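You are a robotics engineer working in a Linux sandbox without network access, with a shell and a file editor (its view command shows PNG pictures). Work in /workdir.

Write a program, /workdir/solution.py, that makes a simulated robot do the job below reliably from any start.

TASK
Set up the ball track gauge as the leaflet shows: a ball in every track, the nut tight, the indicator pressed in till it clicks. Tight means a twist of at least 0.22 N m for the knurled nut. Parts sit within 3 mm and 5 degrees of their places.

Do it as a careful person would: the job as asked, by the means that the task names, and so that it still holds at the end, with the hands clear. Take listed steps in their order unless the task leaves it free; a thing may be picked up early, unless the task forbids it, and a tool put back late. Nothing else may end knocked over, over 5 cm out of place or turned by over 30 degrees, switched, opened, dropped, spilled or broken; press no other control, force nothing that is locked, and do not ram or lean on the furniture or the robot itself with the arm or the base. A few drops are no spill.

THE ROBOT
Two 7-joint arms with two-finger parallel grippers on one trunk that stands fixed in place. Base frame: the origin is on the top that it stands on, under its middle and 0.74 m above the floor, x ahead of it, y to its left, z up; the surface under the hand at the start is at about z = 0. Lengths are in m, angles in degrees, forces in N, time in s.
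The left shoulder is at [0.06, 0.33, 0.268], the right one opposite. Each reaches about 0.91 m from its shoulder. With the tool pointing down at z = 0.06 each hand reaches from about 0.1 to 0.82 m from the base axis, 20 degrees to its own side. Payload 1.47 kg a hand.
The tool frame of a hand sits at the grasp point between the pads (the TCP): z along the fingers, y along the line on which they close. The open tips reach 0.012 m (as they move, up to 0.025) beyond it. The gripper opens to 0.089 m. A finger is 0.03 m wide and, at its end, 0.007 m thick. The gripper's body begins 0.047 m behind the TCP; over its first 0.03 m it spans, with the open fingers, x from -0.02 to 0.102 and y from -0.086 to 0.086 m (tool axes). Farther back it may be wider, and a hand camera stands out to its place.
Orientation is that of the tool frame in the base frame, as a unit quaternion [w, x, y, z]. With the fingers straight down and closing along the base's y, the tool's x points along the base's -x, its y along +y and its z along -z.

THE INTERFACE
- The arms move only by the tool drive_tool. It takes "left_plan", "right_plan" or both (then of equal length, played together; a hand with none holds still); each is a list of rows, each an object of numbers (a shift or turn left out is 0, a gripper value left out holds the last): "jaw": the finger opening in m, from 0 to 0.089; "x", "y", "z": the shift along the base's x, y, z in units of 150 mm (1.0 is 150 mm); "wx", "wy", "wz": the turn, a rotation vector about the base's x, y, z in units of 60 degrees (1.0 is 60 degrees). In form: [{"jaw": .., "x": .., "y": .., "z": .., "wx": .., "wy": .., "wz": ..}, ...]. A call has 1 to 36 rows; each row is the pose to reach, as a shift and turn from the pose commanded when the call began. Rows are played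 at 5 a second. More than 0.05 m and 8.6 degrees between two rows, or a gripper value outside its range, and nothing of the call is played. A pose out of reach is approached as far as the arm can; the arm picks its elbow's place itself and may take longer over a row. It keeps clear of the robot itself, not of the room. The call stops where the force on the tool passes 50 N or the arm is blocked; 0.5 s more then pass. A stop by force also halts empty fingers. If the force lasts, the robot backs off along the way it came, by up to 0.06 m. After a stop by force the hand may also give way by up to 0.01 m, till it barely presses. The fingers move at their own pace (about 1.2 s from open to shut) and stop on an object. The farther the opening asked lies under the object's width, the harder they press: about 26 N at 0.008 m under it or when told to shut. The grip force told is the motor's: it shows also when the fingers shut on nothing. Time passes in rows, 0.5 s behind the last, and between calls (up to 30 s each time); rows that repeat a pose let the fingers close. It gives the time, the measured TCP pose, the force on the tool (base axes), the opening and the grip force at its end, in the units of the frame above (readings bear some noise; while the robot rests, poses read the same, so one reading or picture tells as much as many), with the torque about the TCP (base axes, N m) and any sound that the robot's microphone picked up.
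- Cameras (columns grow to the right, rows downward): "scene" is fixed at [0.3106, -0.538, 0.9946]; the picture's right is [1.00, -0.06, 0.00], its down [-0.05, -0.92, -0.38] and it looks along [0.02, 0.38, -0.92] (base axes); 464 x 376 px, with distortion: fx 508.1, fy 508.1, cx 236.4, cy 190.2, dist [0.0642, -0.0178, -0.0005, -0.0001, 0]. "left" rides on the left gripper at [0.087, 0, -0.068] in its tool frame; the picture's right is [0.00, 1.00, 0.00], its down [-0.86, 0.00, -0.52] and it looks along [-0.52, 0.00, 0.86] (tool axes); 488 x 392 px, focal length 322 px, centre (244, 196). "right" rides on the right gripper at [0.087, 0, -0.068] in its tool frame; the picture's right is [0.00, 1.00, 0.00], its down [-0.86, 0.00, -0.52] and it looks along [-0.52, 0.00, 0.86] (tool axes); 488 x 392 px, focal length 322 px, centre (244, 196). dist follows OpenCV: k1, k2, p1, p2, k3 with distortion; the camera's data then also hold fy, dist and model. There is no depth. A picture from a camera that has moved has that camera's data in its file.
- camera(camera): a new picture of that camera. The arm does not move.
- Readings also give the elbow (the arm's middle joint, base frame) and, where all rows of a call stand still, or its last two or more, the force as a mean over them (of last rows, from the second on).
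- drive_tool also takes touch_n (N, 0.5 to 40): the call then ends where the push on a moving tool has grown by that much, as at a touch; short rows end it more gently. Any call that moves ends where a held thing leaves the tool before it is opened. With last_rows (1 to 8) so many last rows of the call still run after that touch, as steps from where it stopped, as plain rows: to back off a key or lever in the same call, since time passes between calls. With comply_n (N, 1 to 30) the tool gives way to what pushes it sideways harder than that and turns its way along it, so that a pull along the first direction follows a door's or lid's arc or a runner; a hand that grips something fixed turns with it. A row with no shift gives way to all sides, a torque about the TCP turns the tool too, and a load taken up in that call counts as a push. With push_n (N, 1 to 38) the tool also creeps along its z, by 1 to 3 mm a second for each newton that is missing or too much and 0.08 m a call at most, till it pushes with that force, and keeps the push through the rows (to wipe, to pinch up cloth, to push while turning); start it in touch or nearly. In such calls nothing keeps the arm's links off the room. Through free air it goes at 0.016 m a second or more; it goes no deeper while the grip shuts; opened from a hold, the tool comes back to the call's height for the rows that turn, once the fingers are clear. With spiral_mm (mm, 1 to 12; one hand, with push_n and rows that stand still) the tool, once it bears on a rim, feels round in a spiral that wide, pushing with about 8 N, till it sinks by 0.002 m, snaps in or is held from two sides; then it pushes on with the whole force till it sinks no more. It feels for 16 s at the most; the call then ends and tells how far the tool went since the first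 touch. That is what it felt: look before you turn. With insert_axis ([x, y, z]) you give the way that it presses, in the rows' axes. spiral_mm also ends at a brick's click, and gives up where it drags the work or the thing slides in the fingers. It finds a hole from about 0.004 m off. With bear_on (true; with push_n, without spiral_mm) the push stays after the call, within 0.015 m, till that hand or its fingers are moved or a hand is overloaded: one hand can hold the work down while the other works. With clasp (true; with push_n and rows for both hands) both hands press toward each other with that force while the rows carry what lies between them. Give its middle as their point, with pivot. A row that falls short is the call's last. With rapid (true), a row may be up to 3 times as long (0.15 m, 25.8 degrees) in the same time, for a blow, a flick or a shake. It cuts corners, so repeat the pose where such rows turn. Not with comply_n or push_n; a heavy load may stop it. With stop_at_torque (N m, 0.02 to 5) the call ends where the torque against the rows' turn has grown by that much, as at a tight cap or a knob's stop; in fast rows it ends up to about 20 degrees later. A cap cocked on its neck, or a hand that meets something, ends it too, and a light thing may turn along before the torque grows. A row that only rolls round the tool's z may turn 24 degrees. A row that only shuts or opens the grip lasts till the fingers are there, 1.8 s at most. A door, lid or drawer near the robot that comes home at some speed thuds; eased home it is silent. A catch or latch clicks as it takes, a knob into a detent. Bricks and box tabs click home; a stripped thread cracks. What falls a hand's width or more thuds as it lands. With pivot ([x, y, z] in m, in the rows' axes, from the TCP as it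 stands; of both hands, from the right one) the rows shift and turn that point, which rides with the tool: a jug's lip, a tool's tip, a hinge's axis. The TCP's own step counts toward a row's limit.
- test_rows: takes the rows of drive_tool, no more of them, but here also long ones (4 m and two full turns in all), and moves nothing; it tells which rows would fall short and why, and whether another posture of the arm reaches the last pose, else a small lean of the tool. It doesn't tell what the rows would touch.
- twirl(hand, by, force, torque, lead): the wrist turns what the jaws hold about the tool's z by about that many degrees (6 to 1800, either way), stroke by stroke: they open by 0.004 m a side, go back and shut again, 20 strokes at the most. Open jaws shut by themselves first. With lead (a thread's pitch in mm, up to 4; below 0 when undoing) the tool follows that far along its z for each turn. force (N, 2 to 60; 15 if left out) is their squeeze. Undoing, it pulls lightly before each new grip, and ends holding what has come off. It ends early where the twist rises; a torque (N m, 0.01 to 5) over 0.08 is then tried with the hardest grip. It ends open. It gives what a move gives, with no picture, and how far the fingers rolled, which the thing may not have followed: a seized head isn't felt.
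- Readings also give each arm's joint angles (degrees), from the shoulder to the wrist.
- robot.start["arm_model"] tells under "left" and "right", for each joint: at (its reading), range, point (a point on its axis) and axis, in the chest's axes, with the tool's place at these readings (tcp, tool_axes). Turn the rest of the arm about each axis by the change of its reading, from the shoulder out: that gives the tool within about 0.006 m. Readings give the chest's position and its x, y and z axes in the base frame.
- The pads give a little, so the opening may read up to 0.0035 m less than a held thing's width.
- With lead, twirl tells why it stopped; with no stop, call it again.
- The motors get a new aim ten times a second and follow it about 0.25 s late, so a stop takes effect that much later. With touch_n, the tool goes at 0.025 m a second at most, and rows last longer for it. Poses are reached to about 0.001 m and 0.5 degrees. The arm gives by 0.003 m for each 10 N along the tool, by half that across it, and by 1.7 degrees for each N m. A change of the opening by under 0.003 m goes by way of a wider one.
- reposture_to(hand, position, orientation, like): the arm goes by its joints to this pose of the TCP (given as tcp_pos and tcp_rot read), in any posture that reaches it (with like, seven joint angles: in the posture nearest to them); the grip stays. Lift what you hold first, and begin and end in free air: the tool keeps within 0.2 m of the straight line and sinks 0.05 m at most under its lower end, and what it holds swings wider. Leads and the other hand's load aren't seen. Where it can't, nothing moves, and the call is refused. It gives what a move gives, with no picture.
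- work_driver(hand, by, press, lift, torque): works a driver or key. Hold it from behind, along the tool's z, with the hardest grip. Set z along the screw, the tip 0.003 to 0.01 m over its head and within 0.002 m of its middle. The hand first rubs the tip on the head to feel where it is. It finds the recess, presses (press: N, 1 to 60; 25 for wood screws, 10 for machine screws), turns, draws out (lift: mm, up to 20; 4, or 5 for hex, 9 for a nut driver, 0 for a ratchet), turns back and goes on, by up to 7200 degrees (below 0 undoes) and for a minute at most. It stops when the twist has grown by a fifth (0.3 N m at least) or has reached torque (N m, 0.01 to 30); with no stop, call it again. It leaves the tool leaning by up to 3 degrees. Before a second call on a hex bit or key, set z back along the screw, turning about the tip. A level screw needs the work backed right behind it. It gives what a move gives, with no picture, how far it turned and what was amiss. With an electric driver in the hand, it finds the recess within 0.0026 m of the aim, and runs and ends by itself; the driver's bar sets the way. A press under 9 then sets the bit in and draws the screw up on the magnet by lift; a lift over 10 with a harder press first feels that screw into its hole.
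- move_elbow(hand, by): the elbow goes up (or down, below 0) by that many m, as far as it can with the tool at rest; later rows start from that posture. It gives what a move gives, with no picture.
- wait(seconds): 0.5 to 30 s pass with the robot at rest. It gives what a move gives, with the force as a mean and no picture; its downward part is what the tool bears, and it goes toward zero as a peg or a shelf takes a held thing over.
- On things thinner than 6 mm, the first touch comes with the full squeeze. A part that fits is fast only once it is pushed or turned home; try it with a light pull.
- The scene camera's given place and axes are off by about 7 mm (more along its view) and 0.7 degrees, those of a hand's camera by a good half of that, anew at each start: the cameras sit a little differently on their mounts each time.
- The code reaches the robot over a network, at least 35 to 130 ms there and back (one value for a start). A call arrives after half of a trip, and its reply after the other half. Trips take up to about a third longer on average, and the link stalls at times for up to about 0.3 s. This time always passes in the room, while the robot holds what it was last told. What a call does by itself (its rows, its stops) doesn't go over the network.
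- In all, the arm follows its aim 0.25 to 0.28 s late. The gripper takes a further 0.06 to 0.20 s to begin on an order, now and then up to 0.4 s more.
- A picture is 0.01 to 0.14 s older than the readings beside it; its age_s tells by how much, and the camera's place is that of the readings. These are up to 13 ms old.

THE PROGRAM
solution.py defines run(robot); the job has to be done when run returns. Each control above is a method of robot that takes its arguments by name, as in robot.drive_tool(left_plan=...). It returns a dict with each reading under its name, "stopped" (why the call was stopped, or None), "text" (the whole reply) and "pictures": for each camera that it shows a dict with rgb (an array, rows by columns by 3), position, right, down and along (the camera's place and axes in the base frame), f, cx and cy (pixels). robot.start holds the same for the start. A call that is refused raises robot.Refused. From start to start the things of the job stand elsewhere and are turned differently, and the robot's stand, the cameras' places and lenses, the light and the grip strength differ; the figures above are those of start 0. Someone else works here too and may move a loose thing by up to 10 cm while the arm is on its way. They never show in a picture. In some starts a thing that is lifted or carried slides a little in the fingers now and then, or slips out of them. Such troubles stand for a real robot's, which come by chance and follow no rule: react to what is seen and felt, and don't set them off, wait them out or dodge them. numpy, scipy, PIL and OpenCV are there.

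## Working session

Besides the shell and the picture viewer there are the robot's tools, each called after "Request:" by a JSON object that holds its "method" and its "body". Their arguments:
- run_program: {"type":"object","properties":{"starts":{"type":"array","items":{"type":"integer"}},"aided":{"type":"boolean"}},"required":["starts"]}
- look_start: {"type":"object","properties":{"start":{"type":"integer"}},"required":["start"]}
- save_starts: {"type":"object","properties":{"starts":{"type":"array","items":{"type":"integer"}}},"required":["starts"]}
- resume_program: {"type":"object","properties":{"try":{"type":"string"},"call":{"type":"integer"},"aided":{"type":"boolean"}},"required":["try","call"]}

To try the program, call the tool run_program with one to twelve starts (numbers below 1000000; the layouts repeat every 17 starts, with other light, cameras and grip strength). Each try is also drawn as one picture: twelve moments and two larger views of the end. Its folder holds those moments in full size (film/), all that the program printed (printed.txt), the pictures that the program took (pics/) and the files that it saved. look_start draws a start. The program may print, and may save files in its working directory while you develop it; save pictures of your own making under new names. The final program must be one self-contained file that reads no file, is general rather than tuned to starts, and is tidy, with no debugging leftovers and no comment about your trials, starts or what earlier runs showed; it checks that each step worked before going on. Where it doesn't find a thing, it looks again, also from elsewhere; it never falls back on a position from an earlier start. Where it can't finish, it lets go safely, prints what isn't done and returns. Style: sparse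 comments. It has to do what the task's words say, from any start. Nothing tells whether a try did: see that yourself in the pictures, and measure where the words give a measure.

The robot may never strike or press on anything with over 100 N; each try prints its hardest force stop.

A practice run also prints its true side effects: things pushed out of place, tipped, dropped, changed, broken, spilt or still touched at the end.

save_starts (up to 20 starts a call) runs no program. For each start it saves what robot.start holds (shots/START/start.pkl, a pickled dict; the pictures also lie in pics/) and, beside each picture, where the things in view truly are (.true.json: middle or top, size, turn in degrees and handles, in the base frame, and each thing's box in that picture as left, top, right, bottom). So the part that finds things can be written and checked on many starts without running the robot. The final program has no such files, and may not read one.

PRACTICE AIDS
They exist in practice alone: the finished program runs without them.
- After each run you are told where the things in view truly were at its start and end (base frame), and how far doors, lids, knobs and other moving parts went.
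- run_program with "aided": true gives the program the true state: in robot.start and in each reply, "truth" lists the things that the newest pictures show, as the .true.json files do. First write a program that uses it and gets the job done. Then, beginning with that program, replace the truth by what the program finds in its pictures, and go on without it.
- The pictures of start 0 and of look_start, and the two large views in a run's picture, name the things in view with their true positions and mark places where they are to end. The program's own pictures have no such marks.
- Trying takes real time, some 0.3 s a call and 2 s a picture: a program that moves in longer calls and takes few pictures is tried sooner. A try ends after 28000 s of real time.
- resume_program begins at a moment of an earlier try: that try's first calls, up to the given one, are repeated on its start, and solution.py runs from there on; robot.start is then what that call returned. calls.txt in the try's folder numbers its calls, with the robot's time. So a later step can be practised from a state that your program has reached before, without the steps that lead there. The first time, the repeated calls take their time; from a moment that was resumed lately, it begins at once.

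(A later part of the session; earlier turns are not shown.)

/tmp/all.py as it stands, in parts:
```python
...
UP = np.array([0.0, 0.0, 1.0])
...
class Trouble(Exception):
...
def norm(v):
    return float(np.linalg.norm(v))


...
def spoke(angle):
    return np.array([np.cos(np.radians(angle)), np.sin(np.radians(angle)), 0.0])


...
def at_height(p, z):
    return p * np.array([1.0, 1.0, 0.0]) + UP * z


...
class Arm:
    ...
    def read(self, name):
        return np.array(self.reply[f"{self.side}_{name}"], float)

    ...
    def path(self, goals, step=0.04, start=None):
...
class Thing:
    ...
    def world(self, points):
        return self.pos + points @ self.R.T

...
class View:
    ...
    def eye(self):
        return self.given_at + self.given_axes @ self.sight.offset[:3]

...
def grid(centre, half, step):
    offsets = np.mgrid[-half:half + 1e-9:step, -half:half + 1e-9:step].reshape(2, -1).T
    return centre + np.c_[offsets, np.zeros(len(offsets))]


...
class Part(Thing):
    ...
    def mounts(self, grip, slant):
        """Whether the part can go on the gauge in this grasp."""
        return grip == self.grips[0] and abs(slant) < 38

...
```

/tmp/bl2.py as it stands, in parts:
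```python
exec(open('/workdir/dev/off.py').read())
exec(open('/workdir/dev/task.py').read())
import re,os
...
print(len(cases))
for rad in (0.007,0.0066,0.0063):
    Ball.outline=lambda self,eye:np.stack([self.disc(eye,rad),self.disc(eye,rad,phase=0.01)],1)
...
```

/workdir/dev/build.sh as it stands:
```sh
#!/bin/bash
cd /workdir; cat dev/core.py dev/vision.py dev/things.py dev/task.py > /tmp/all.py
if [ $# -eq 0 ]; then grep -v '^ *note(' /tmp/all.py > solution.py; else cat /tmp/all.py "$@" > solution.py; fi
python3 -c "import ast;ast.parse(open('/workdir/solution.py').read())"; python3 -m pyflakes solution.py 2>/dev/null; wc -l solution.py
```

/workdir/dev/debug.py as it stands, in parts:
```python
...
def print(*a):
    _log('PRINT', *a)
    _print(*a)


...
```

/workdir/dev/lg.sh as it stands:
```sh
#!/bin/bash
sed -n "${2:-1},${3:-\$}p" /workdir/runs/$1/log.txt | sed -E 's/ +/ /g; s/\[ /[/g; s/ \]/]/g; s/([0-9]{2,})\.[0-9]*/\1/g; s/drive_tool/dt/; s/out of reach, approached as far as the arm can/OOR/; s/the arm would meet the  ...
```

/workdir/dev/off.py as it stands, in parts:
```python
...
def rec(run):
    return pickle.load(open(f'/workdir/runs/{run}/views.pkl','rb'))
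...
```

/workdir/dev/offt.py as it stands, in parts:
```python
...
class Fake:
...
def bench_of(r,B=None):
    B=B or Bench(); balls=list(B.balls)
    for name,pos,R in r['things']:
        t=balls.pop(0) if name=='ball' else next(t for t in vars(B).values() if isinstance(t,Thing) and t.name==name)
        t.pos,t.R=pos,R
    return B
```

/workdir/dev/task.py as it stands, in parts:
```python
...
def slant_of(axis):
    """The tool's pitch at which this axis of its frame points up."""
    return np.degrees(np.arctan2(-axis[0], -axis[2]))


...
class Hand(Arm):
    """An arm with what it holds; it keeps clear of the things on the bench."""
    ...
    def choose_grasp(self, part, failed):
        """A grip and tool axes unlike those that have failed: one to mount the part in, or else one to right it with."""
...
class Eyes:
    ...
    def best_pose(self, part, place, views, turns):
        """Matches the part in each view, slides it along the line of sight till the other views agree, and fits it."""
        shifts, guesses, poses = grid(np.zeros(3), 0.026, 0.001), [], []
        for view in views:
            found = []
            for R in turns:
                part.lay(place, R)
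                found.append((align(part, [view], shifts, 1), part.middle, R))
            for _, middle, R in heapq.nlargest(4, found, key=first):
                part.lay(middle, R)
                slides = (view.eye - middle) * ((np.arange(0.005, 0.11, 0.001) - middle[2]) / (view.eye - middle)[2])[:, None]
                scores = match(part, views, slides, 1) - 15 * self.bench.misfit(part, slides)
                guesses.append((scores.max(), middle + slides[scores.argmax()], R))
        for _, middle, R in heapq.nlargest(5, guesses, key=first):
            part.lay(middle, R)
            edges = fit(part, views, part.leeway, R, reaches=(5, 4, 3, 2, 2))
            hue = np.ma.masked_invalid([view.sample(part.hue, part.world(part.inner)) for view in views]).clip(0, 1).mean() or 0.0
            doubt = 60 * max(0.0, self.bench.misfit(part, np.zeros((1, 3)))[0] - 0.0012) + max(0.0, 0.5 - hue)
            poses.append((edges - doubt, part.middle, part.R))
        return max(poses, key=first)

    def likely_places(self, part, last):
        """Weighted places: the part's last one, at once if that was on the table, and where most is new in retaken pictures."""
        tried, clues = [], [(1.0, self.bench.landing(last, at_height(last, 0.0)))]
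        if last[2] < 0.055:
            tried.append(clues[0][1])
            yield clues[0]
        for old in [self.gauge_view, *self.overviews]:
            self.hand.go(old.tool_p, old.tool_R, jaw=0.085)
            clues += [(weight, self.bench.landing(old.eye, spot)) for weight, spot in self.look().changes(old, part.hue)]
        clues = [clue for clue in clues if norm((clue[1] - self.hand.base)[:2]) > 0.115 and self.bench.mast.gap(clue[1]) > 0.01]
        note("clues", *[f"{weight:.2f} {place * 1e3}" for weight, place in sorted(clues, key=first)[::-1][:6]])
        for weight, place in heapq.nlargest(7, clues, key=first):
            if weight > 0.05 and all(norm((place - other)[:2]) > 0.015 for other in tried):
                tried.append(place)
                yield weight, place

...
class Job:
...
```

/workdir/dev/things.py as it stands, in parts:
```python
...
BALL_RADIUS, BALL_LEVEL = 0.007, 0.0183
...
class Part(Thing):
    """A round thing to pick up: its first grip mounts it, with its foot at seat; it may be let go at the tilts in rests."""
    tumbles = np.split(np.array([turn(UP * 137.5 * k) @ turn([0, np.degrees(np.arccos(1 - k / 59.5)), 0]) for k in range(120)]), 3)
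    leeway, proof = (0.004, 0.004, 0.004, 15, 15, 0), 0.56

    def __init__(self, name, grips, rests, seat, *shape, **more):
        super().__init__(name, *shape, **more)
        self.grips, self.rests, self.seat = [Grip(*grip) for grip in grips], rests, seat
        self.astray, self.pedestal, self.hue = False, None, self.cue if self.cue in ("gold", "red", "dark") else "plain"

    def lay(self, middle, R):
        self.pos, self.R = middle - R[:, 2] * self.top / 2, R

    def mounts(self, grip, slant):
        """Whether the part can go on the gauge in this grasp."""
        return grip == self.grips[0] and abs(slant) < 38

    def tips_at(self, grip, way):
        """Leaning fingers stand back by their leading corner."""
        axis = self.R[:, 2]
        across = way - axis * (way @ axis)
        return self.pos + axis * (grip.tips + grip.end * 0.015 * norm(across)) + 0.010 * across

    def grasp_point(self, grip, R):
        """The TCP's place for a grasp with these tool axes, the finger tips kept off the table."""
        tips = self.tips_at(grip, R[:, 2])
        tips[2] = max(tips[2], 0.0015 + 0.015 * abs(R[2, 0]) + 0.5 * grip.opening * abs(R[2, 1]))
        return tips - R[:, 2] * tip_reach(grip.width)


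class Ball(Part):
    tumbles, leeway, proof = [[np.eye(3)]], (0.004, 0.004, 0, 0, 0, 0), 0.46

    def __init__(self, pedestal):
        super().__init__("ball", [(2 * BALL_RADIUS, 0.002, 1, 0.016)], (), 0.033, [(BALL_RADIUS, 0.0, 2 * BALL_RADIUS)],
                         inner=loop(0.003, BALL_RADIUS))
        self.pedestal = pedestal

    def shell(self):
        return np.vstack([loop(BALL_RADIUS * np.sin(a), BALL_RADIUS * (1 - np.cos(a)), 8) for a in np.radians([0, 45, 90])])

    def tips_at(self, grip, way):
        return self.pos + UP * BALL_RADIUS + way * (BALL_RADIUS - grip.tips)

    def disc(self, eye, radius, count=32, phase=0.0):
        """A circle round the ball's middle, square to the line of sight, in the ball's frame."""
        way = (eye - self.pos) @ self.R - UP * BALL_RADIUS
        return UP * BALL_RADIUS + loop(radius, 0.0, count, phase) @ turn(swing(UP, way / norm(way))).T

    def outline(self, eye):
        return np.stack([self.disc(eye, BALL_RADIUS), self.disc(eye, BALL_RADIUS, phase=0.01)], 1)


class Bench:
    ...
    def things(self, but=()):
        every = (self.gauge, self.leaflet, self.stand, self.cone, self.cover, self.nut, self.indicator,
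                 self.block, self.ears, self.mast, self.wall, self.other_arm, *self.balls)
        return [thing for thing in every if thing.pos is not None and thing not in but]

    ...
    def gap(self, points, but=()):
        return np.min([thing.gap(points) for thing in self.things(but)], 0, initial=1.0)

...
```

```bash
cd /workdir; python3 - <<'EOF'
p='dev/things.py'
s=open(p).read()
s=s.replace("    leeway, proof = (0.004, 0.004, 0.004, 15, 15, 0), 0.56","    leeway, search_half, proof = (0.004, 0.004, 0.004, 15, 15, 0), 0.026, 0.56")
s=s.replace("    tumbles, leeway, proof = [[np.eye(3)]], (0.004, 0.004, 0, 0, 0, 0), 0.46","    tumbles, leeway, search_half, proof = [[np.eye(3)]], (0.004, 0.004, 0, 0, 0, 0), 0.014, 0.46")
s=s.replace("return np.stack([self.disc(eye, BALL_RADIUS), self.disc(eye, BALL_RADIUS, phase=0.01)], 1)","return np.stack([self.disc(eye, 0.9 * BALL_RADIUS, phase=phase) for phase in (0.0, 0.01)], 1)")
open(p,'w').write(s)
p='dev/task.py'
s=open(p).read()
s=s.replace("grid(np.zeros(3), 0.026, 0.001), [], []","grid(np.zeros(3), part.search_half, 0.001), [], []")
s=s.replace("""        clues = [clue for clue in clues if norm((clue[1] - self.hand.base)[:2]) > 0.115 and self.bench.mast.gap(clue[1]) > 0.01]
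""","""        feet = {0.115: self.hand.base, 0.13: self.bench.other_arm.pos, 0.06: self.bench.mast.pos}
        clues = [(weight, place) for weight, place in clues if all(norm((place - at)[:2]) > size for size, at in feet.items())]
""")
open(p,'w').write(s)
EOF
sed -i 's/for rad in (0.007,0.0066,0.0063)/for rad in (0.0063,)/' /tmp/bl2.py; python3 /tmp/bl2.py
```

```text
67
0.0063 0.78/1.1/0 0.76/0.6/1 0.69/1.8/-0 0.59/2.0/0 0.56/4.5/-1 0.59/2.0/1 0.72/1.5/0 0.77/1.4/0 0.70/1.5/0 0.75/1.5/0 0.74/1.1/0 0.79/1.3/0 0.81/1.4/0 0.46/1.0/0 0.59/1.4/1 0.56/0.9/1 0.78/0.1/1 0.70/0.5/0 0.56/1.8/-0 0.70/1.4/0 0.61/1.9/0 0.58/2.2/1 0.56/2.1/0 0.48/2.8/1 0.59/2.2/1 0.39/23.1/0 0.56/2.1/1 0.37/22.5/0 0.60/1.4/0 0.45/2.1/0 0.54/3.0/1
   bad [0.69, 0.58, 0.58, 0.58, 0.58, 0.58, 0.58, 0.56, 0.56, 0.56, 0.54, 0.54]
```

```bash
cd /workdir; python3 - <<'EOF'
p='dev/task.py'
s=open(p).read()
s=s.replace("""        feet = {0.115: self.hand.base, 0.13: self.bench.other_arm.pos, 0.06: self.bench.mast.pos}
        clues = [(weight, place) for weight, place in clues if all(norm((place - at)[:2]) > size for size, at in feet.items())]
""","""        feet = ((self.hand.base, 0.1), (self.bench.other_arm.pos, 0.1), (self.bench.mast.pos, 0.055))
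        clues = [(weight, place) for weight, place in clues if all(norm((place - at)[:2]) > size for at, size in feet)]
""")
open(p,'w').write(s)
EOF
cat dev/offt.py; grep -h "located" runs/0[0-3]*/log.txt 2>/dev/null | wc -l; for r in 032_start204 033_start219 034_start8108 034_start2302; do grep -E "spot (nut|cone|cover)|located" runs/$r/log.txt | cut -c1-90; echo; done
```

```text
exec(open('/workdir/dev/off.py').read())
exec(open('/workdir/dev/task.py').read())
note=lambda *a:None
class Fake:
    def __init__(s,n=0): s.start=pickle.load(open(f'/workdir/shots/{n}/start.pkl','rb'))
    def test_rows(s,**k): return {'text':''}
def bench_of(r,B=None):
    B=B or Bench(); balls=list(B.balls)
    for name,pos,R in r['things']:
        t=balls.pop(0) if name=='ball' else next(t for t in vars(B).values() if isinstance(t,Thing) and t.name==name)
        t.pos,t.R=pos,R
    return B
147
  57.5 c18 v6 spot cone [215.5 -24.2   0. ] 0.76
  57.5 c18 v6 spot cover [221.5 121.5   0. ] 0.91
  57.5 c18 v6 spot nut [ 77.5 -40.1   0. ] 0.72
 332.1 c167 v43 located nut [ 22.3 -97.8  -0.2]

  58.6 c18 v6 spot cone [ 136.5 -130.2    0. ] 0.90
  58.6 c18 v6 spot cover [321.9  92.2   0. ] 0.91
  58.6 c18 v6 spot nut [228.6  18.6   0. ] 0.89
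 125.6 c43 v18 located cone [187.7 -52.8   1.1]

  57.1 c18 v6 spot cone [ 123.6 -130.2    0. ] 0.89
  57.1 c18 v6 spot cover [158.8 219.5   0. ] 0.85
  57.1 c18 v6 spot nut [143.2  84.1   0. ] 0.88
 138.3 c43 v18 located cone [ 102.7 -187.4    1. ]

  60.6 c18 v6 spot cone [ 148.7 -191.8    0. ] 0.91
  60.6 c18 v6 spot cover [160.6  74.7   0. ] 0.82
  60.6 c18 v6 spot nut [197.4 -84.3   0. ] 0.88
 296.6 c150 v38 located cover [258.3  -9.6  -0.3]
```

```bash
cd /workdir; cat > /tmp/mv.py <<'EOF'
exec(open('/workdir/dev/offt.py').read())
import os,collections
rng=np.random.default_rng(int(sys.argv[1])); out=[]
for d in sorted(glob.glob('/workdir/runs/03[23]_*')):
    run=os.path.basename(d); R=rec(run); r=[r for r in R if 'sight' in r['tag']][0]
    for name in ('cone','cover','nut'):
        for k in range(4):
            B=bench_of(r); part=getattr(B,name); h=Hand(Fake(),'right',B)
            if name!='cone':
                B.cone.pos=B.gauge.world(UP*.018)
                for b in B.balls: b.pos=None
            if name=='nut': B.cover.pos=B.gauge.world(UP*.0475)
            rad=max(s.size for s in part.solids)
            while True:
                p=part.pos+rng.uniform(.04,.1)*spoke(rng.uniform(0,360))
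                if B.gap(at_height(p,.005)[None],(part,))[0]>rad+.005 and norm((p-h.base)[:2])>.065+rad: break
            part.pos=p
            try:
                g,Rr=h.choose_grasp(part,[]); res='ok' if part.mounts(g,slant_of(part.R[:,2]@Rr)) else 'regrasp'
            except Setback: res='none'
            out.append(res)
            if res!='ok': print(run,name,res,p*1e3,'r %.3f'%norm((p-h.base)[:2]),'mast %.3f'%B.mast.gap(p),'gap %.3f'%(B.gap(at_height(p,.005)[None],(part,))[0]-rad),flush=True)
print(collections.Counter(out))
EOF
(timeout 550 python3 /tmp/mv.py 1 > /tmp/mv1.txt 2>&1 &  timeout 550 python3 /tmp/mv.py 2 > /tmp/mv2.txt 2>&1; wait); cat /tmp/mv1.txt /tmp/mv2.txt
```

```text
Counter({'ok': 204})
Counter({'ok': 204})
```

```bash
cd /workdir; for f in runs/*/printed.txt; do s=$(echo $f | sed -E 's/.*start([0-9]+).*/\1/'); grep -hE "not where it was|slipped" $f | sed -E "s/;.*//; s/^/$s /" | head -2; done | sort -u | awk '{k=$0; sub(/^[0-9]+ /,"",k); a[k]=a[k]" "$1} END{for(k in a) print k":"a[k]}' | sort; ls runs | sed -E 's/.*start//' | sort -u | wc -l
python3 - <<'EOF'
import ast,re,subprocess,collections
subprocess.run(['/workdir/dev/build.sh'])
src=open('/workdir/solution.py').read(); tree=ast.parse(src)
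words=collections.Counter(re.findall(r'[A-Za-z_]\w*',re.sub(r'""".*?"""','',src,flags=re.S)))
defs=set()
for n in ast.walk(tree):
    if isinstance(n,(ast.FunctionDef,ast.ClassDef)): defs.add(n.name)
    if isinstance(n,ast.Name) and isinstance(n.ctx,ast.Store): defs.add(n.id)
    if isinstance(n,ast.Attribute) and isinstance(n.ctx,ast.Store): defs.add(n.attr)
    if isinstance(n,ast.alias): defs.add(n.asname or n.name)
    if isinstance(n,ast.arg): defs.add(n.arg)
print('once:',[d for d in defs if words[d]<2])
for f in ast.walk(tree):
    if isinstance(f,ast.FunctionDef):
        st={n.id for n in ast.walk(f) if isinstance(n,ast.Name) and isinstance(n.ctx,ast.Store)}|{a.arg for a in f.args.args}
        ld={n.id for n in ast.walk(f) if isinstance(n,ast.Name) and isinstance(n.ctx,ast.Load)}
        if st-ld-{'_','self'}: print(f.name,st-ld-{'_'})
print('max line',max(map(len,src.splitlines())),sum(len(l)>130 for l in src.splitlines()),'docstrings',src.count('"""')//2,'comments',len(re.findall(r'#',src)))
EOF
```

```text
nut the nut slipped out of the fingers: 25
the ball is not where it was: 22 29 32
the cone is not where it was: 219 25 29 38 8108 9
the cone slipped out of the fingers: 0 13 24 25 31 32 35
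the cover is not where it was: 28 31
the cover slipped out of the fingers: 2302
the indicator slipped out of the fingers: 13 8
the nut is not where it was: 0 17 2 204 23 24 27 34 44
the nut slipped out of the fingers: 7 8
60
1231 solution.py
once: ['run']
max line 146 3 docstrings 79 comments 1
```

```bash
cd /workdir; cat > /tmp/cfg.py <<'EOF'

DROP_LIST = ['cone']
DROP_T = (0.55, 1.0)
DROP_TILT = [0]
EOF
cat > /tmp/late.py <<'EOF'

def _stop(self, *a):
    raise Trouble('end')
Job.fill_tracks = _stop
EOF
dev/build.sh dev/debug.py /tmp/cfg.py dev/x3.py /tmp/late.py
```

```text
1365 solution.py
```

Request:
{"method": "run_program", "body": {"starts": [1,3,5,6,33,20], "aided": true}}

```text
start 1: the program ran to its end; ended at 427 s after 147 calls; force stops 0; side effects: none; picture: runs/036_start1/film.png
truly, at the start (base frame, m): gauge cone middle [0.116, -0.079, 0.023], turned -133.0 degrees; steel ball middle [0.336, -0.38, 0.025], turned -152.0 degrees; steel ball middle [0.356, -0.417, 0.025], turned -152.0 degrees; steel ball middle [0.353, -0.323, 0.025], turned -152.0 degrees; steel ball middle [0.373, -0.36, 0.025], turned -152.0 degrees; steel ball middle [0.393, -0.397, 0.025], turned -152.0 degrees; ball cover middle [0.126, 0.086, 0.011], turned -142.0 degrees; knurled nut middle [0.072, -0.169, 0.008], turned -108.0 degrees; round indicator middle [0.487, -0.278, 0.031], turned -52.0 degrees; leaflet middle [0.551, 0.015, 0.133], turned -38.0 degrees; ball stand middle [0.355, -0.37, 0.01], turned -62.0 degrees; indicator stand middle [0.487, -0.278, 0.013], turned -52.0 degrees
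truly, at the end (base frame, m): gauge cone middle [0.323, -0.154, 0.041], turned 131.0 degrees; steel ball middle [0.316, -0.343, 0.025], turned -152.0 degrees; steel ball middle [0.336, -0.38, 0.025], turned -152.0 degrees; steel ball middle [0.356, -0.417, 0.025], turned -152.0 degrees; steel ball middle [0.353, -0.323, 0.025], turned -152.0 degrees; steel ball middle [0.373, -0.36, 0.025], turned -152.0 degrees; steel ball middle [0.393, -0.397, 0.025], turned -152.0 degrees; ball cover middle [0.126, 0.086, 0.011], turned -142.0 degrees; knurled nut middle [0.072, -0.169, 0.008], turned -108.0 degrees; round indicator middle [0.487, -0.278, 0.031], turned -52.0 degrees; ball stand middle [0.355, -0.37, 0.01], turned -62.0 degrees; indicator stand middle [0.487, -0.278, 0.013], turned -52.0 degrees
X drop cone t0.6 tilt 0
dropped; trying again
the cone slipped out of the fingers; trying again
the cone is not where it was; trying again
the cone slipped out of the fingers; trying again
Stopped because end. Not done: the balls, the cover, the nut, the indicator.
cpu 191 clock 426.8 calls 147 views 52

start 3: the program ran to its end; ended at 1391 s after 341 calls; force stops 0; side effects: bg plug on the floor; picture: runs/036_start3/film.png
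truly, at the start (base frame, m): gauge cone middle [0.174, -0.175, 0.023], turned -151.0 degrees; steel ball middle [0.294, -0.396, 0.025], turned -96.0 degrees; steel ball middle [0.336, -0.4, 0.025], turned -96.0 degrees; steel ball middle [0.378, -0.404, 0.025], turned -96.0 degrees; steel ball middle [0.299, -0.354, 0.025], turned -96.0 degrees; steel ball middle [0.34, -0.358, 0.025], turned -96.0 degrees; steel ball middle [0.382, -0.362, 0.025], turned -96.0 degrees; ball cover middle [0.173, 0.087, 0.011], turned -137.0 degrees; knurled nut middle [0.01, -0.112, 0.008], turned -102.0 degrees; round indicator middle [0.423, -0.249, 0.031], turned -57.0 degrees; ball stand middle [0.338, -0.379, 0.01], turned -6.0 degrees; leaflet middle [0.55, 0.023, 0.133], turned -49.0 degrees; indicator stand middle [0.423, -0.249, 0.013], turned -57.0 degrees
truly, at the end (base frame, m): gauge cone middle [0.295, -1.017, -0.72], turned -49.0 degrees; steel ball middle [0.294, -0.396, 0.025], turned -96.0 degrees; steel ball middle [0.336, -0.4, 0.025], turned -96.0 degrees; steel ball middle [0.378, -0.404, 0.025], turned -96.0 degrees; steel ball middle [0.299, -0.354, 0.025], turned -96.0 degrees; steel ball middle [0.34, -0.358, 0.025], turned -96.0 degrees; steel ball middle [0.382, -0.362, 0.025], turned -96.0 degrees; ball cover middle [0.173, 0.087, 0.011], turned -137.0 degrees; knurled nut middle [0.01, -0.112, 0.008], turned -102.0 degrees; round indicator middle [0.423, -0.249, 0.031], turned -57.0 degrees; ball stand middle [0.338, -0.379, 0.01], turned -6.0 degrees; indicator stand middle [0.423, -0.249, 0.013], turned -57.0 degrees
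X drop cone t0.9 tilt 0
dropped; trying again
the cone is nowhere to be seen; trying again
the cone is nowhere to be seen; trying again
the cone is nowhere to be seen; trying again
the cone is nowhere to be seen; trying again
the cone is nowhere to be seen; trying again
the cone is nowhere to be seen; trying again
the cone is nowhere to be seen; trying again
the cone is nowhere to be seen; trying again
the cone is nowhere to be seen; trying again
the cone is nowhere to be seen; trying again
the cone is nowhere to be seen; trying again
Stopped because it kept going wrong. Not done: the cone, the balls, the cover, the nut, the indicator.
cpu 844 clock 1391.4 calls 341 views 163

start 5: the program ran to its end; ended at 181 s after 64 calls; force stops 0; side effects: none; picture: runs/036_start5/film.png
truly, at the start (base frame, m): steel ball middle [0.165, -0.407, 0.025], turned -147.0 degrees; steel ball middle [0.188, -0.442, 0.025], turned -147.0 degrees; steel ball middle [0.211, -0.477, 0.025], turned -147.0 degrees; steel ball middle [0.2, -0.384, 0.025], turned -147.0 degrees; steel ball middle [0.224, -0.419, 0.025], turned -147.0 degrees; steel ball middle [0.247, -0.454, 0.025], turned -147.0 degrees; ball cover middle [0.361, 0.095, 0.011], turned -167.0 degrees; round indicator middle [0.315, -0.291, 0.031], turned -100.0 degrees; leaflet middle [0.544, -0.08, 0.133], turned -86.0 degrees; indicator stand middle [0.315, -0.291, 0.013], turned -100.0 degrees; ball stand middle [0.206, -0.43, 0.01], turned -57.0 degrees
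truly, at the end (base frame, m): gauge cone middle [0.27, -0.187, 0.041], turned -157.0 degrees; steel ball middle [0.165, -0.407, 0.025], turned -147.0 degrees; steel ball middle [0.188, -0.442, 0.025], turned -147.0 degrees; steel ball middle [0.211, -0.477, 0.025], turned -147.0 degrees; steel ball middle [0.2, -0.384, 0.025], turned -147.0 degrees; steel ball middle [0.224, -0.419, 0.025], turned -147.0 degrees; steel ball middle [0.247, -0.454, 0.025], turned -147.0 degrees; ball cover middle [0.361, 0.095, 0.011], turned -167.0 degrees; knurled nut middle [0.123, 0.091, 0.008], turned -149.0 degrees; round indicator middle [0.315, -0.291, 0.031], turned -100.0 degrees; ball stand middle [0.206, -0.43, 0.01], turned -57.0 degrees; indicator stand middle [0.315, -0.291, 0.013], turned -100.0 degrees
X drop cone t1.0 tilt 0
dropped; trying again
Stopped because end. Not done: the balls, the cover, the nut, the indicator.
cpu 73 clock 180.7 calls 64 views 20

start 6: the program ran to its end; ended at 188 s after 66 calls; force stops 0; side effects: none; picture: runs/036_start6/film.png
truly, at the start (base frame, m): steel ball middle [0.218, -0.4, 0.025], turned -167.0 degrees; steel ball middle [0.227, -0.441, 0.025], turned -167.0 degrees; steel ball middle [0.236, -0.482, 0.025], turned -167.0 degrees; steel ball middle [0.259, -0.391, 0.025], turned -167.0 degrees; steel ball middle [0.268, -0.432, 0.025], turned -167.0 degrees; steel ball middle [0.277, -0.473, 0.025], turned -167.0 degrees; ball cover middle [0.383, 0.098, 0.011], turned 147.0 degrees; knurled nut middle [0.221, 0.113, 0.008], turned 180.0 degrees; round indicator middle [0.367, -0.317, 0.031], turned -89.0 degrees; leaflet middle [0.529, -0.18, 0.133], turned -86.0 degrees; ball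 stand middle [0.247, -0.437, 0.01], turned -77.0 degrees; indicator stand middle [0.367, -0.317, 0.013], turned -89.0 degrees
truly, at the end (base frame, m): gauge cone middle [0.27, -0.187, 0.041], turned 81.0 degrees; steel ball middle [0.218, -0.4, 0.025], turned -167.0 degrees; steel ball middle [0.227, -0.441, 0.025], turned -167.0 degrees; steel ball middle [0.236, -0.482, 0.025], turned -167.0 degrees; steel ball middle [0.259, -0.391, 0.025], turned -167.0 degrees; steel ball middle [0.268, -0.432, 0.025], turned -167.0 degrees; steel ball middle [0.277, -0.473, 0.025], turned -167.0 degrees; ball cover middle [0.383, 0.098, 0.011], turned 147.0 degrees; knurled nut middle [0.221, 0.113, 0.008], turned 180.0 degrees; round indicator middle [0.367, -0.317, 0.031], turned -89.0 degrees; ball stand middle [0.247, -0.437, 0.01], turned -77.0 degrees; indicator stand middle [0.367, -0.317, 0.013], turned -89.0 degrees; leaflet middle [0.529, -0.18, 0.133], turned -86.0 degrees
X drop cone t0.9 tilt 0
dropped; trying again
Stopped because end. Not done: the balls, the cover, the nut, the indicator.
cpu 74 clock 188.0 calls 66 views 20

start 33: the program ran to its end; ended at 248 s after 87 calls; force stops 0; side effects: none; picture: runs/036_start33/film.png
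truly, at the start (base frame, m): gauge cone middle [0.124, -0.128, 0.023], turned -110.0 degrees; steel ball middle [0.174, -0.211, 0.025], turned -126.0 degrees; steel ball middle [0.208, -0.236, 0.025], turned -126.0 degrees; steel ball middle [0.242, -0.261, 0.025], turned -126.0 degrees; steel ball middle [0.198, -0.178, 0.025], turned -126.0 degrees; steel ball middle [0.232, -0.202, 0.025], turned -126.0 degrees; steel ball middle [0.266, -0.227, 0.025], turned -126.0 degrees; ball cover middle [0.159, 0.219, 0.011], turned -152.0 degrees; knurled nut middle [0.14, 0.086, 0.008], turned -128.0 degrees; round indicator middle [0.412, -0.163, 0.031], turned -53.0 degrees; leaflet middle [0.534, 0.017, 0.133], turned -44.0 degrees; indicator stand middle [0.412, -0.163, 0.013], turned -53.0 degrees; ball stand middle [0.22, -0.219, 0.01], turned -36.0 degrees
truly, at the end (base frame, m): gauge cone middle [0.253, -0.083, 0.041], turned -84.0 degrees; steel ball middle [0.174, -0.211, 0.025], turned -126.0 degrees; steel ball middle [0.208, -0.236, 0.025], turned -126.0 degrees; steel ball middle [0.242, -0.261, 0.025], turned -126.0 degrees; steel ball middle [0.198, -0.178, 0.025], turned -126.0 degrees; steel ball middle [0.232, -0.202, 0.025], turned -126.0 degrees; steel ball middle [0.266, -0.227, 0.025], turned -126.0 degrees; ball cover middle [0.159, 0.219, 0.011], turned -152.0 degrees; knurled nut middle [0.14, 0.086, 0.008], turned -128.0 degrees; round indicator middle [0.412, -0.163, 0.031], turned -53.0 degrees; ball stand middle [0.22, -0.219, 0.01], turned -36.0 degrees
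X drop cone t0.9 tilt 0
dropped; trying again
Stopped because end. Not done: the balls, the cover, the nut, the indicator.
cpu 104 clock 247.8 calls 87 views 24

start 20: the program ran to its end; ended at 181 s after 64 calls; force stops 0; side effects: none; picture: runs/036_start20/film.png
truly, at the start (base frame, m): gauge cone middle [0.174, -0.175, 0.023], turned -151.0 degrees; steel ball middle [0.294, -0.396, 0.025], turned -96.0 degrees; steel ball middle [0.336, -0.4, 0.025], turned -96.0 degrees; steel ball middle [0.378, -0.404, 0.025], turned -96.0 degrees; steel ball middle [0.299, -0.354, 0.025], turned -96.0 degrees; steel ball middle [0.34, -0.358, 0.025], turned -96.0 degrees; steel ball middle [0.382, -0.362, 0.025], turned -96.0 degrees; ball cover middle [0.173, 0.087, 0.011], turned -137.0 degrees; knurled nut middle [0.01, -0.112, 0.008], turned -102.0 degrees; round indicator middle [0.423, -0.249, 0.031], turned -57.0 degrees; leaflet middle [0.55, 0.023, 0.133], turned -49.0 degrees; ball stand middle [0.338, -0.379, 0.01], turned -6.0 degrees; indicator stand middle [0.423, -0.249, 0.013], turned -57.0 degrees
truly, at the end (base frame, m): gauge cone middle [0.323, -0.154, 0.041], turned -154.0 degrees; steel ball middle [0.294, -0.396, 0.025], turned -96.0 degrees; steel ball middle [0.336, -0.4, 0.025], turned -96.0 degrees; steel ball middle [0.378, -0.404, 0.025], turned -96.0 degrees; steel ball middle [0.299, -0.354, 0.025], turned -96.0 degrees; steel ball middle [0.34, -0.358, 0.025], turned -96.0 degrees; steel ball middle [0.382, -0.362, 0.025], turned -96.0 degrees; ball cover middle [0.173, 0.087, 0.011], turned -137.0 degrees; knurled nut middle [0.01, -0.112, 0.008], turned -102.0 degrees; round indicator middle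 [0.423, -0.249, 0.031], turned -57.0 degrees; ball stand middle [0.338, -0.379, 0.01], turned -6.0 degrees; indicator stand middle [0.423, -0.249, 0.013], turned -57.0 degrees
X drop cone t1.0 tilt 0
dropped; trying again
Stopped because end. Not done: the balls, the cover, the nut, the indicator.
cpu 78 clock 181.1 calls 64 views 20
```

```bash
cd /workdir; W=190 dev/lg.sh 036_start1 | sed -n '/X drop\|dropped/,$p' | grep -v test_rows | head -60; echo ==; W=190 dev/lg.sh 036_start3 | sed -n '/dropped/,$p' | head -12
```

```text
 88 c31 v8 PRINT dropped; trying again
 105 c41 v13 clues 7.20 [185 -0.19 13] 6.56 [185 8.31 14] 6.19 [166 8.51 14] 4.39 [186 3.08 14] 1.00 [244 -125 14] 0.06 [374 27 13]
 117 c47 v16 examined [185 -0.19 13] 0.82 [172 13 22] [-0. 0. 1.]
 117 c47 v16 located cone [172 13 1.1] err[-0.2 0.8 -0.2]
 117 c48 v16 grasp cone 1 [71 0.36 0. 174 -0.15 0.18] [47 -15 27 144 9. 49 -71]
 149 c50 v17 confirm cone [172 13 1.1] err[-0.2 0.7 -0.2] 0.66 0.79
 152 c52 v18 confirm cone [173 13 1.1] err[0.1 0.7 -0.2] 0.56 0.70
 152 c52 v18 miss [0.4 0.87 0.24]
 155 c54 v18 closed cone 21 22
 159 c57 v18 dt STOP 9 (): the held thing left the tool; right [251 -43 136] F [-0.5, -0.2, 0.0] w 0.0
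 159 c57 v18 PRINT the cone slipped out of the fingers; trying again
 175 c67 v23 clues 7.94 [188 -2.33 13] 6.73 [194 -1.67 14] 6.29 [176 2.38 14] 4.99 [199 -0.35 14] 1.00 [251 -42 14] 0.05 [67 -178 21]
 186 c73 v26 examined [188 -2.33 13] 0.84 [183 6.56 23] [-0. 0. 1.]
 186 c73 v26 located cone [183 6.5 1.3] err[-0.9 0.6 -0.]
 219 c75 v26 straightened [-22 -2.2 2.1 124 0. 57 -0.1] [-22 -2.2 2.1 124 0. 57 -0.1]
 219 c76 v26 grasp cone 1 [69 0.36 0. 179 -0.11 0.11] [-22 -2.2 2.1 124 0. 57 -0.1]
 225 c78 v27 confirm cone [193 0.7 1.3] err[20 71 -0.] 0.05 0.02
 225 c78 v27 PRINT the cone is not where it was; trying again
 235 c84 v30 examined [183 6.56 14] -0.26 [182 -15 36] [-0.67 0.56 0.48]
 278 c94 v35 clues 6.20 [180 -63 14] 5.91 [168 -68 14] 5.00 [182 -86 14] 1.02 [186 -51 13] 1.00 [183 6.56 14] 0.09 [374 27 13]
 290 c100 v38 examined [180 -63 14] 0.87 [172 -70 23] [0. -0. 1.]
 290 c100 v38 located cone [172 -70 1.3] err[-1. 0.7 0.]
 290 c101 v38 grasp cone 1 [66 0.28 0. 173 0.01 0.02] [31 -34 39 154 25 55 -84]
 319 c103 v39 confirm cone [172 -70 1.3] err[-0.8 0.5 0.] 0.67 0.77
 322 c105 v40 confirm cone [172 -70 1.3] err[-0.9 0.3 0.] 0.58 0.62
 322 c105 v40 miss [0.37 0.6 0.31]
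 325 c107 v40 closed cone 21 22
 329 c110 v40 dt STOP 9 (): the held thing left the tool; right [250 -100 149] F [0.5, 0.2, -0.7] w 0.0
 329 c110 v40 PRINT the cone slipped out of the fingers; trying again
 345 c120 v45 clues 8.18 [148 -16 13] 6.12 [158 -25 14] 5.36 [149 -24 14] 1.00 [250 -100 16] 0.52 [176 -28 14] 0.05 [68 -179 21]
 356 c126 v48 examined [148 -16 13] 0.86 [150 -28 23] [0. 0. 1.]
 356 c126 v48 located cone [150 -28 1.3] err[-0.7 0.7 0.]
 390 c128 v48 straightened [-102 -11 79 123 13 59 -10] [-27 -1.8 7.4 123 0.2 58 0.1]
 390 c129 v48 grasp cone 1 [73 0.31 0. 176 0.09 0.13] [-27 -1.8 7.4 123 0.2 58 0.1]
 396 c131 v49 confirm cone [150 -28 1.3] err[-0.4 0.5 0.] 0.65 0.74
 399 c133 v50 confirm cone [150 -28 1.3] err[-0.3 0.5 0.] 0.58 0.65
 399 c133 v50 miss [0.72 0.35 0.01]
 402 c135 v50 closed cone 21 22
 417 c141 v50 dt push_n=10,spiral_mm=3 went: [0.0002, -0.0005, -0.0263] | STOP 2 (): it sank and bears again, or is held from two sides; right [323 -153 76] F [0.9, 1.0, -2.1] w 0.0216
 417 c141 v50 inserted cone [323 -153 19] err[172 -124 17] [0.59 -1. 1.24] 
 421 c145 v51 on post cone [322 -152 18] err[-0.6 1.2 -0.9] 0.68 [-0.31 -0.4 0.44]
 421 c145 v51 PRINT Stopped because end. Not done: the balls, the cover, the nut, the indicator.
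==
 87 c31 v8 PRINT dropped; trying again
 104 c41 v13 clues 1.00 [304 -154 51] 0.08 [66 447 14] 0.05 [335 -146 71] 0.04 [248 -722 14] 0.02 [368 -205 22] 0.02 [-222 150 14]
 119 c47 v16 examined [304 -154 51] -0.19 [325 -151 38] [-0.57 0.64 -0.51]
 147 c48 v16 dt OOR: row 17 (row 17: the arm is stretched; short by 0.031 m and 4.0 degrees) right [212 358 178] F [-0.3, 0.5, -0.1] w 0.0848
 148 c50 v17 dt OOR: row 1 (row 1: the arm is stretched; short by 0.019 m and 5.0 degrees) right [211 359 178] F [0.5, -0.8, 0.0] w 0.0848
 149 c52 v18 dt OOR: row 1 (row 1: the arm is stretched; short by 0.016 m and 0.0 degrees) right [211 357 185] F [-1.1, -0.2, -0.4] w 0.0848
 149 c53 v19 examined [66 447 14] -0.23 [84 422 23] [-0.96 0.15 -0.23]
 149 c53 v19 located cone [304 -154 107] err[9.8 862 849]
 149 c53 v19 PRINT the cone is nowhere to be seen; trying again
 195 c63 v24 clues 1.00 [304 -154 51] 0.15 [71 448 14] 0.05 [358 -140 50] 0.03 [-214 157 14] 0.02 [310 -220 24] 0.02 [300 -209 24]
 209 c69 v27 examined [304 -154 51] -0.19 [324 -152 37] [-0.57 0.65 -0.51]
 239 c70 v27 dt OOR: row 17 (row 17: the arm is stretched; short by 0.03 m and 3.0 degrees) right [212 358 179] F [0.2, 0.3, 0.8] w 0.0848
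```

```bash
cd /workdir; for f in core vision things task; do cp dev/$f.py dev/${f}_v5.py; done; dev/build.sh; awk 'length>128{print FILENAME": "FNR": "length": "$0}' dev/core.py dev/vision.py dev/things.py dev/task.py | grep -v "note("; grep -n -B1 '"""' solution.py | grep -v '^--' | paste - - | sed -E 's/^[0-9]+-\s*(def|class) //; s/\(.*\):\s*[0-9]+:\s*/: /; s/"""//g' | cut -c1-150
```

```text
1231 solution.py
dev/vision.py: 171: 130:             self.known_ridges[slack] = np.where(self.clear > 0, maximum_filter(ridges, (1, 2 * slack + 1, 2 * slack + 1)), np.nan)
dev/things.py: 24: 131:     tumbles = np.split(np.array([turn(UP * 137.5 * k) @ turn([0, np.degrees(np.arccos(1 - k / 59.5)), 0]) for k in range(120)]), 3)
dev/things.py: 83: 129:         self.stand = Thing("ball stand", [((0.065, 0.0433), 0.0003, 0.0119)] + [(0.007, 0.0119, 0.0183, at) for at in PEDESTALS],
dev/things.py: 135: 146:         return points[np.argmax(np.minimum(self.gap(points, (self.mast, self.leaflet, self.wall, self.other_arm)), points[:, 2] - 0.007) < 0.008)]
dev/task.py: 7: 129: BODY = np.vstack([[[x, y, z] for x in np.linspace(-0.02, 0.104, 9) for y in (-0.03, -0.01, 0.01, 0.03) for z in (-0.047, -0.09)],
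dev/task.py: 273: 130:                 search(thing, views, grid(thing.pos, 1.5 * step, step / 3), [turn(UP * yaw) @ thing.R for yaw in range(-6, 7, 2)])
dev/task.py: 347: 130:             hue = np.ma.masked_invalid([view.sample(part.hue, part.world(part.inner)) for view in views]).clip(0, 1).mean() or 0.0
dev/task.py: 633: 134:                  ("the nut", self.attempt, self.screw_on, bench.nut), ("the indicator", self.attempt, self.press_in, bench.indicator)]
1:Sets up the ball track gauge: cone, six balls, cover, knurled nut, indicator.	51-def upright(yaw, pitch=0.0):
52:    Tool axes with the fingers down and the camera facing along yaw; pitch swings the fingers that way.	56-def swing(a, b):
57:    The shortest turn from direction a to direction b.	62-def tip_reach(opening):
63:    How far the finger tips stand beyond the TCP; the fingers ride on 55 mm links.	67-class Arm:
68:    One arm, moved in absolute poses.	101-    def polar(self, p, R):
102:        Heading, radius, height, wrist roll and lean: a straight line in these keeps off the arm's foot and stops.	129-    def play(self, poses, j
130:        True if the hand got to the last pose.	148-    def settle(self, within=0.001, tries=3):
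149:        Works off the joints' dead band by the pose readings.	166-    def reaches(self, goals):
167:        Whether the arm can follow the last stretch of this way.	178-def loop(size, z, count=16, phase=0.0):
179:    Points round a level circle (size is a radius) or rectangle (two half sizes).	187-def finger_sections(opening, side):
188:    Cross-sections of a finger in the tool frame, from the tip to the knuckle.	194-class Solid(NamedTuple):
195:    An upright cylinder (size is its radius) or box (two half sizes).	207-    def outline(self, eye):
208:        Pairs of neighbouring points along its rims and upright edges.	220-class Thing:
221:    Solids with a pose. The colour named by cue sets the inner points off from the outer ones; level is its z at rest.	236-    def gap(self, point
237:        Signed distance of points from the thing.	241-    def shell(self):
242:        Points on the rims, in the thing's frame.	245-    def outline(self, eye):
246:        The pairs of points on the edges that show from eye, in the thing's frame.	254-class Sight:
255:    What is learnt about the hand camera: its shift and turn on the mount, and the table's colour in it.	266-class View:
267:    One picture of the hand camera, with the fingers masked out.	294-    def ground(self, uv):
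295:        The point on the table that a pixel looks at.	306-    def hide_behind(self, thing):
307:        Masks out a thing's topmost solid.	312-    def pixels(self, uv):
313:        Nearest rows and columns, and whether they show the scene.	322-    def cues(self):
323:        Maps of how strongly each colour shows.	331-    def sample(self, cue, points):
332:        A colour's strength where the points show, NaN where they don't.	340-    def ridges(self, slack):
341:        For edges in 18 directions, maps of their strength within slack pixels; NaN where the scene doesn't show.	349-    def edge_strength(self, 
350:        How strong an edge runs along each pair of points after each shift.	357-    def changes(self, old, hue):
358:        The strengths and places of the two spots, best of this hue, with most edges that an older view from here lacks.	368-    def edges(self, p
369:        For each pair of points: the normal in the picture, the nearest strong edge along it, and its weight.	389-def search(thing, views, places,
390:    Puts the thing where its colour stands out best from its surroundings; gives that contrast, 1 at most.	405-def match(thing, views, shifts, sla
406:    The mean strength of the edges along the thing's outline after each shift.	417-def fit(thing, views, spread, axes=np.eye(3), camera_spread=(0.
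418:    Lays the thing's outline on the edges in the views; gives the share of it that lies on edges.	420-    spread is how far it may shift along and
421:    	463-class Grip(NamedTuple):
464:    A way to hold a part: its width there, the height of the finger tips on it, and the end they come from (1 is the top).	475-class Part(Thing):
476:    A round thing to pick up: its first grip mounts it, with its foot at seat; it may be let go at the tilts in rests.	488-    def mounts(self, gr
489:        Whether the part can go on the gauge in this grasp.	492-    def tips_at(self, grip, way):
493:        Leaning fingers stand back by their leading corner.	498-    def grasp_point(self, grip, R):
499:        The TCP's place for a grasp with these tool axes, the finger tips kept off the table.	519-    def disc(self, eye, radius, count=32, phase=
520:        A circle round the ball's middle, square to the line of sight, in the ball's frame.	528-class Bench:
529:    The things on the table, sized as their edges show in pictures.	564-    def company(self, thing):
565:        The thing and what shares its place.	568-    def assembly(self):
569:        The gauge and what sits on its post.	572-    def follow(self, thing):
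573:        Brings what goes with a thing to its new pose.	585-    def landing(self, start, end):
586:        Where the line from start to end, on the table, first comes close to something.	590-    def misfit(self, part, shifts):
591:        How far the part would hover over, or sink into, what it lies on after each shift; it may be threaded on.	604-class Setback(Trouble):
605:    A step went wrong in a way that another try may mend.	612-def slant_of(axis):
613:    The tool's pitch at which this axis of its frame points up.	617-def hand_points(opening):
618:    Points on the fingers, the gripper's body, the camera and the wrist, in the tool frame.	624-class Hand(Arm):
625:    An arm with what it holds; it keeps clear of the things on the bench.	641-    def wrist(self, p, R):
642:        About where the wrist joint is at a tool pose.	645-    def strain(self, p, R):
646:        How awkward a pose is: the tool leaning, the wrist rolled far or close to the arm's foot.	651-    def crowding(self, pose, openings, but):
652:        The cost of being near things, the table and the mast; infinite in touch.	660-    def go(self, p, R, jaw=None):
661:        Up, across and down, no higher than it takes to clear everything. False if the pose is out of reach.	684-    def unwind(self):
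685:        Takes the wrist from its starting roll, which may be near either stop, toward the middle of its range.	691-    def straighten(self):
692:        Joints 1 and 3 can wind up against each other; with the upper arm plumb they turn back and the tool hardly moves.	703-    def close_on(sel
704:        True if the fingers find the part's width; they square it up between them.	735-    def pose_for(self, foot, yaw):
736:        The tool pose that has the held part upright with its foot at this point.	740-    def easiest(self, options, but):
741:        Of (cost, opening, pose, choice), the choice whose pose the arm reaches best with room round the hand.	755-    def choose_grasp(self, part
756:        A grip and tool axes unlike those that have failed: one to mount the part in, or else one to right it with.	775-    def choose_bed(self):
776:        The tool pose that lays the held part on a free spot, as near upright as the wrist can swing it.	794-    def lay_down(self):
795:        The wrist swings from and back to straight down over the spot, which keeps the elbow up.	812-    def choose_yaw(self, foot):
813:        The way to face when setting the held part down on the gauge.	825-class Eyes:
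826:    Finds and measures things with the hand's camera.	839-    def look_at(self, target, distance, roll=180.0, pitch=-31.1):
840:        Takes a picture of the target from as near as there is room for the hand.	849-    def confirm(self, thing, views, enough=0.8):
850:        Measures a thing that is about where it is thought to be; it keeps its pose if it isn't there.	860-    def spot(self, thing, views, centre
861:        Looks for the thing within half of centre; it keeps its pose if it isn't there.	896-    def measure_gauge(self, far_views):
897:        Views from several sides give both the gauge's pose and the way the camera sits on its mount.	910-    def find(self, thing):
911:        Looks round the thing's last place, then over the whole table.	920-    def examine(self, part, place):
921:        Looks at a place from three sides; gives how well the part fits there, and its middle and axes.	925-    def best_pose(self, part, place, v
926:        Matches the part in each view, slides it along the line of sight till the other views agree, and fits it.	946-    def likely_places(self, 
947:        Weighted places: the part's last one, at once if that was on the table, and where most is new in retaken pictures.	962-    def locate(self
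963:        Finds a part that has been moved, laid down or has fallen.	975-    def see_tracks(self):
976:        The colours where each track's ball would show, and on the gauge round them; the post hides no track.	986-    def empty_tracks(self, bare)
987:        The tracks that still look as they did on the bare ring.	992-    def on_post(self, part):
993:        Whether the part shows at its place on the gauge.	1008-    def sight(self, part):
1009:        Measures the part, or the stand that it sits on, from where the hand is.	1025-    def reach_for(self, part, grip, R):
1026:        Brings the open fingers round the part, looking on the way and when there.	1066-    def fetch(self, part):
1067:        Picks the part up by its top; one that has toppled is first righted in stages on the table.	1075-    def insert(self, push, seat):
1076:        Feels the held part onto the post, and down until its foot is at the seat's height.	1097-    def lift_off(self):
1098:        Draws the held part off the post; False if it holds against a light pull, as a nut does on its thread.	1103-    def release(self, part):
1104:        Lets go of a part on the post, and looks whether it is there.	
```

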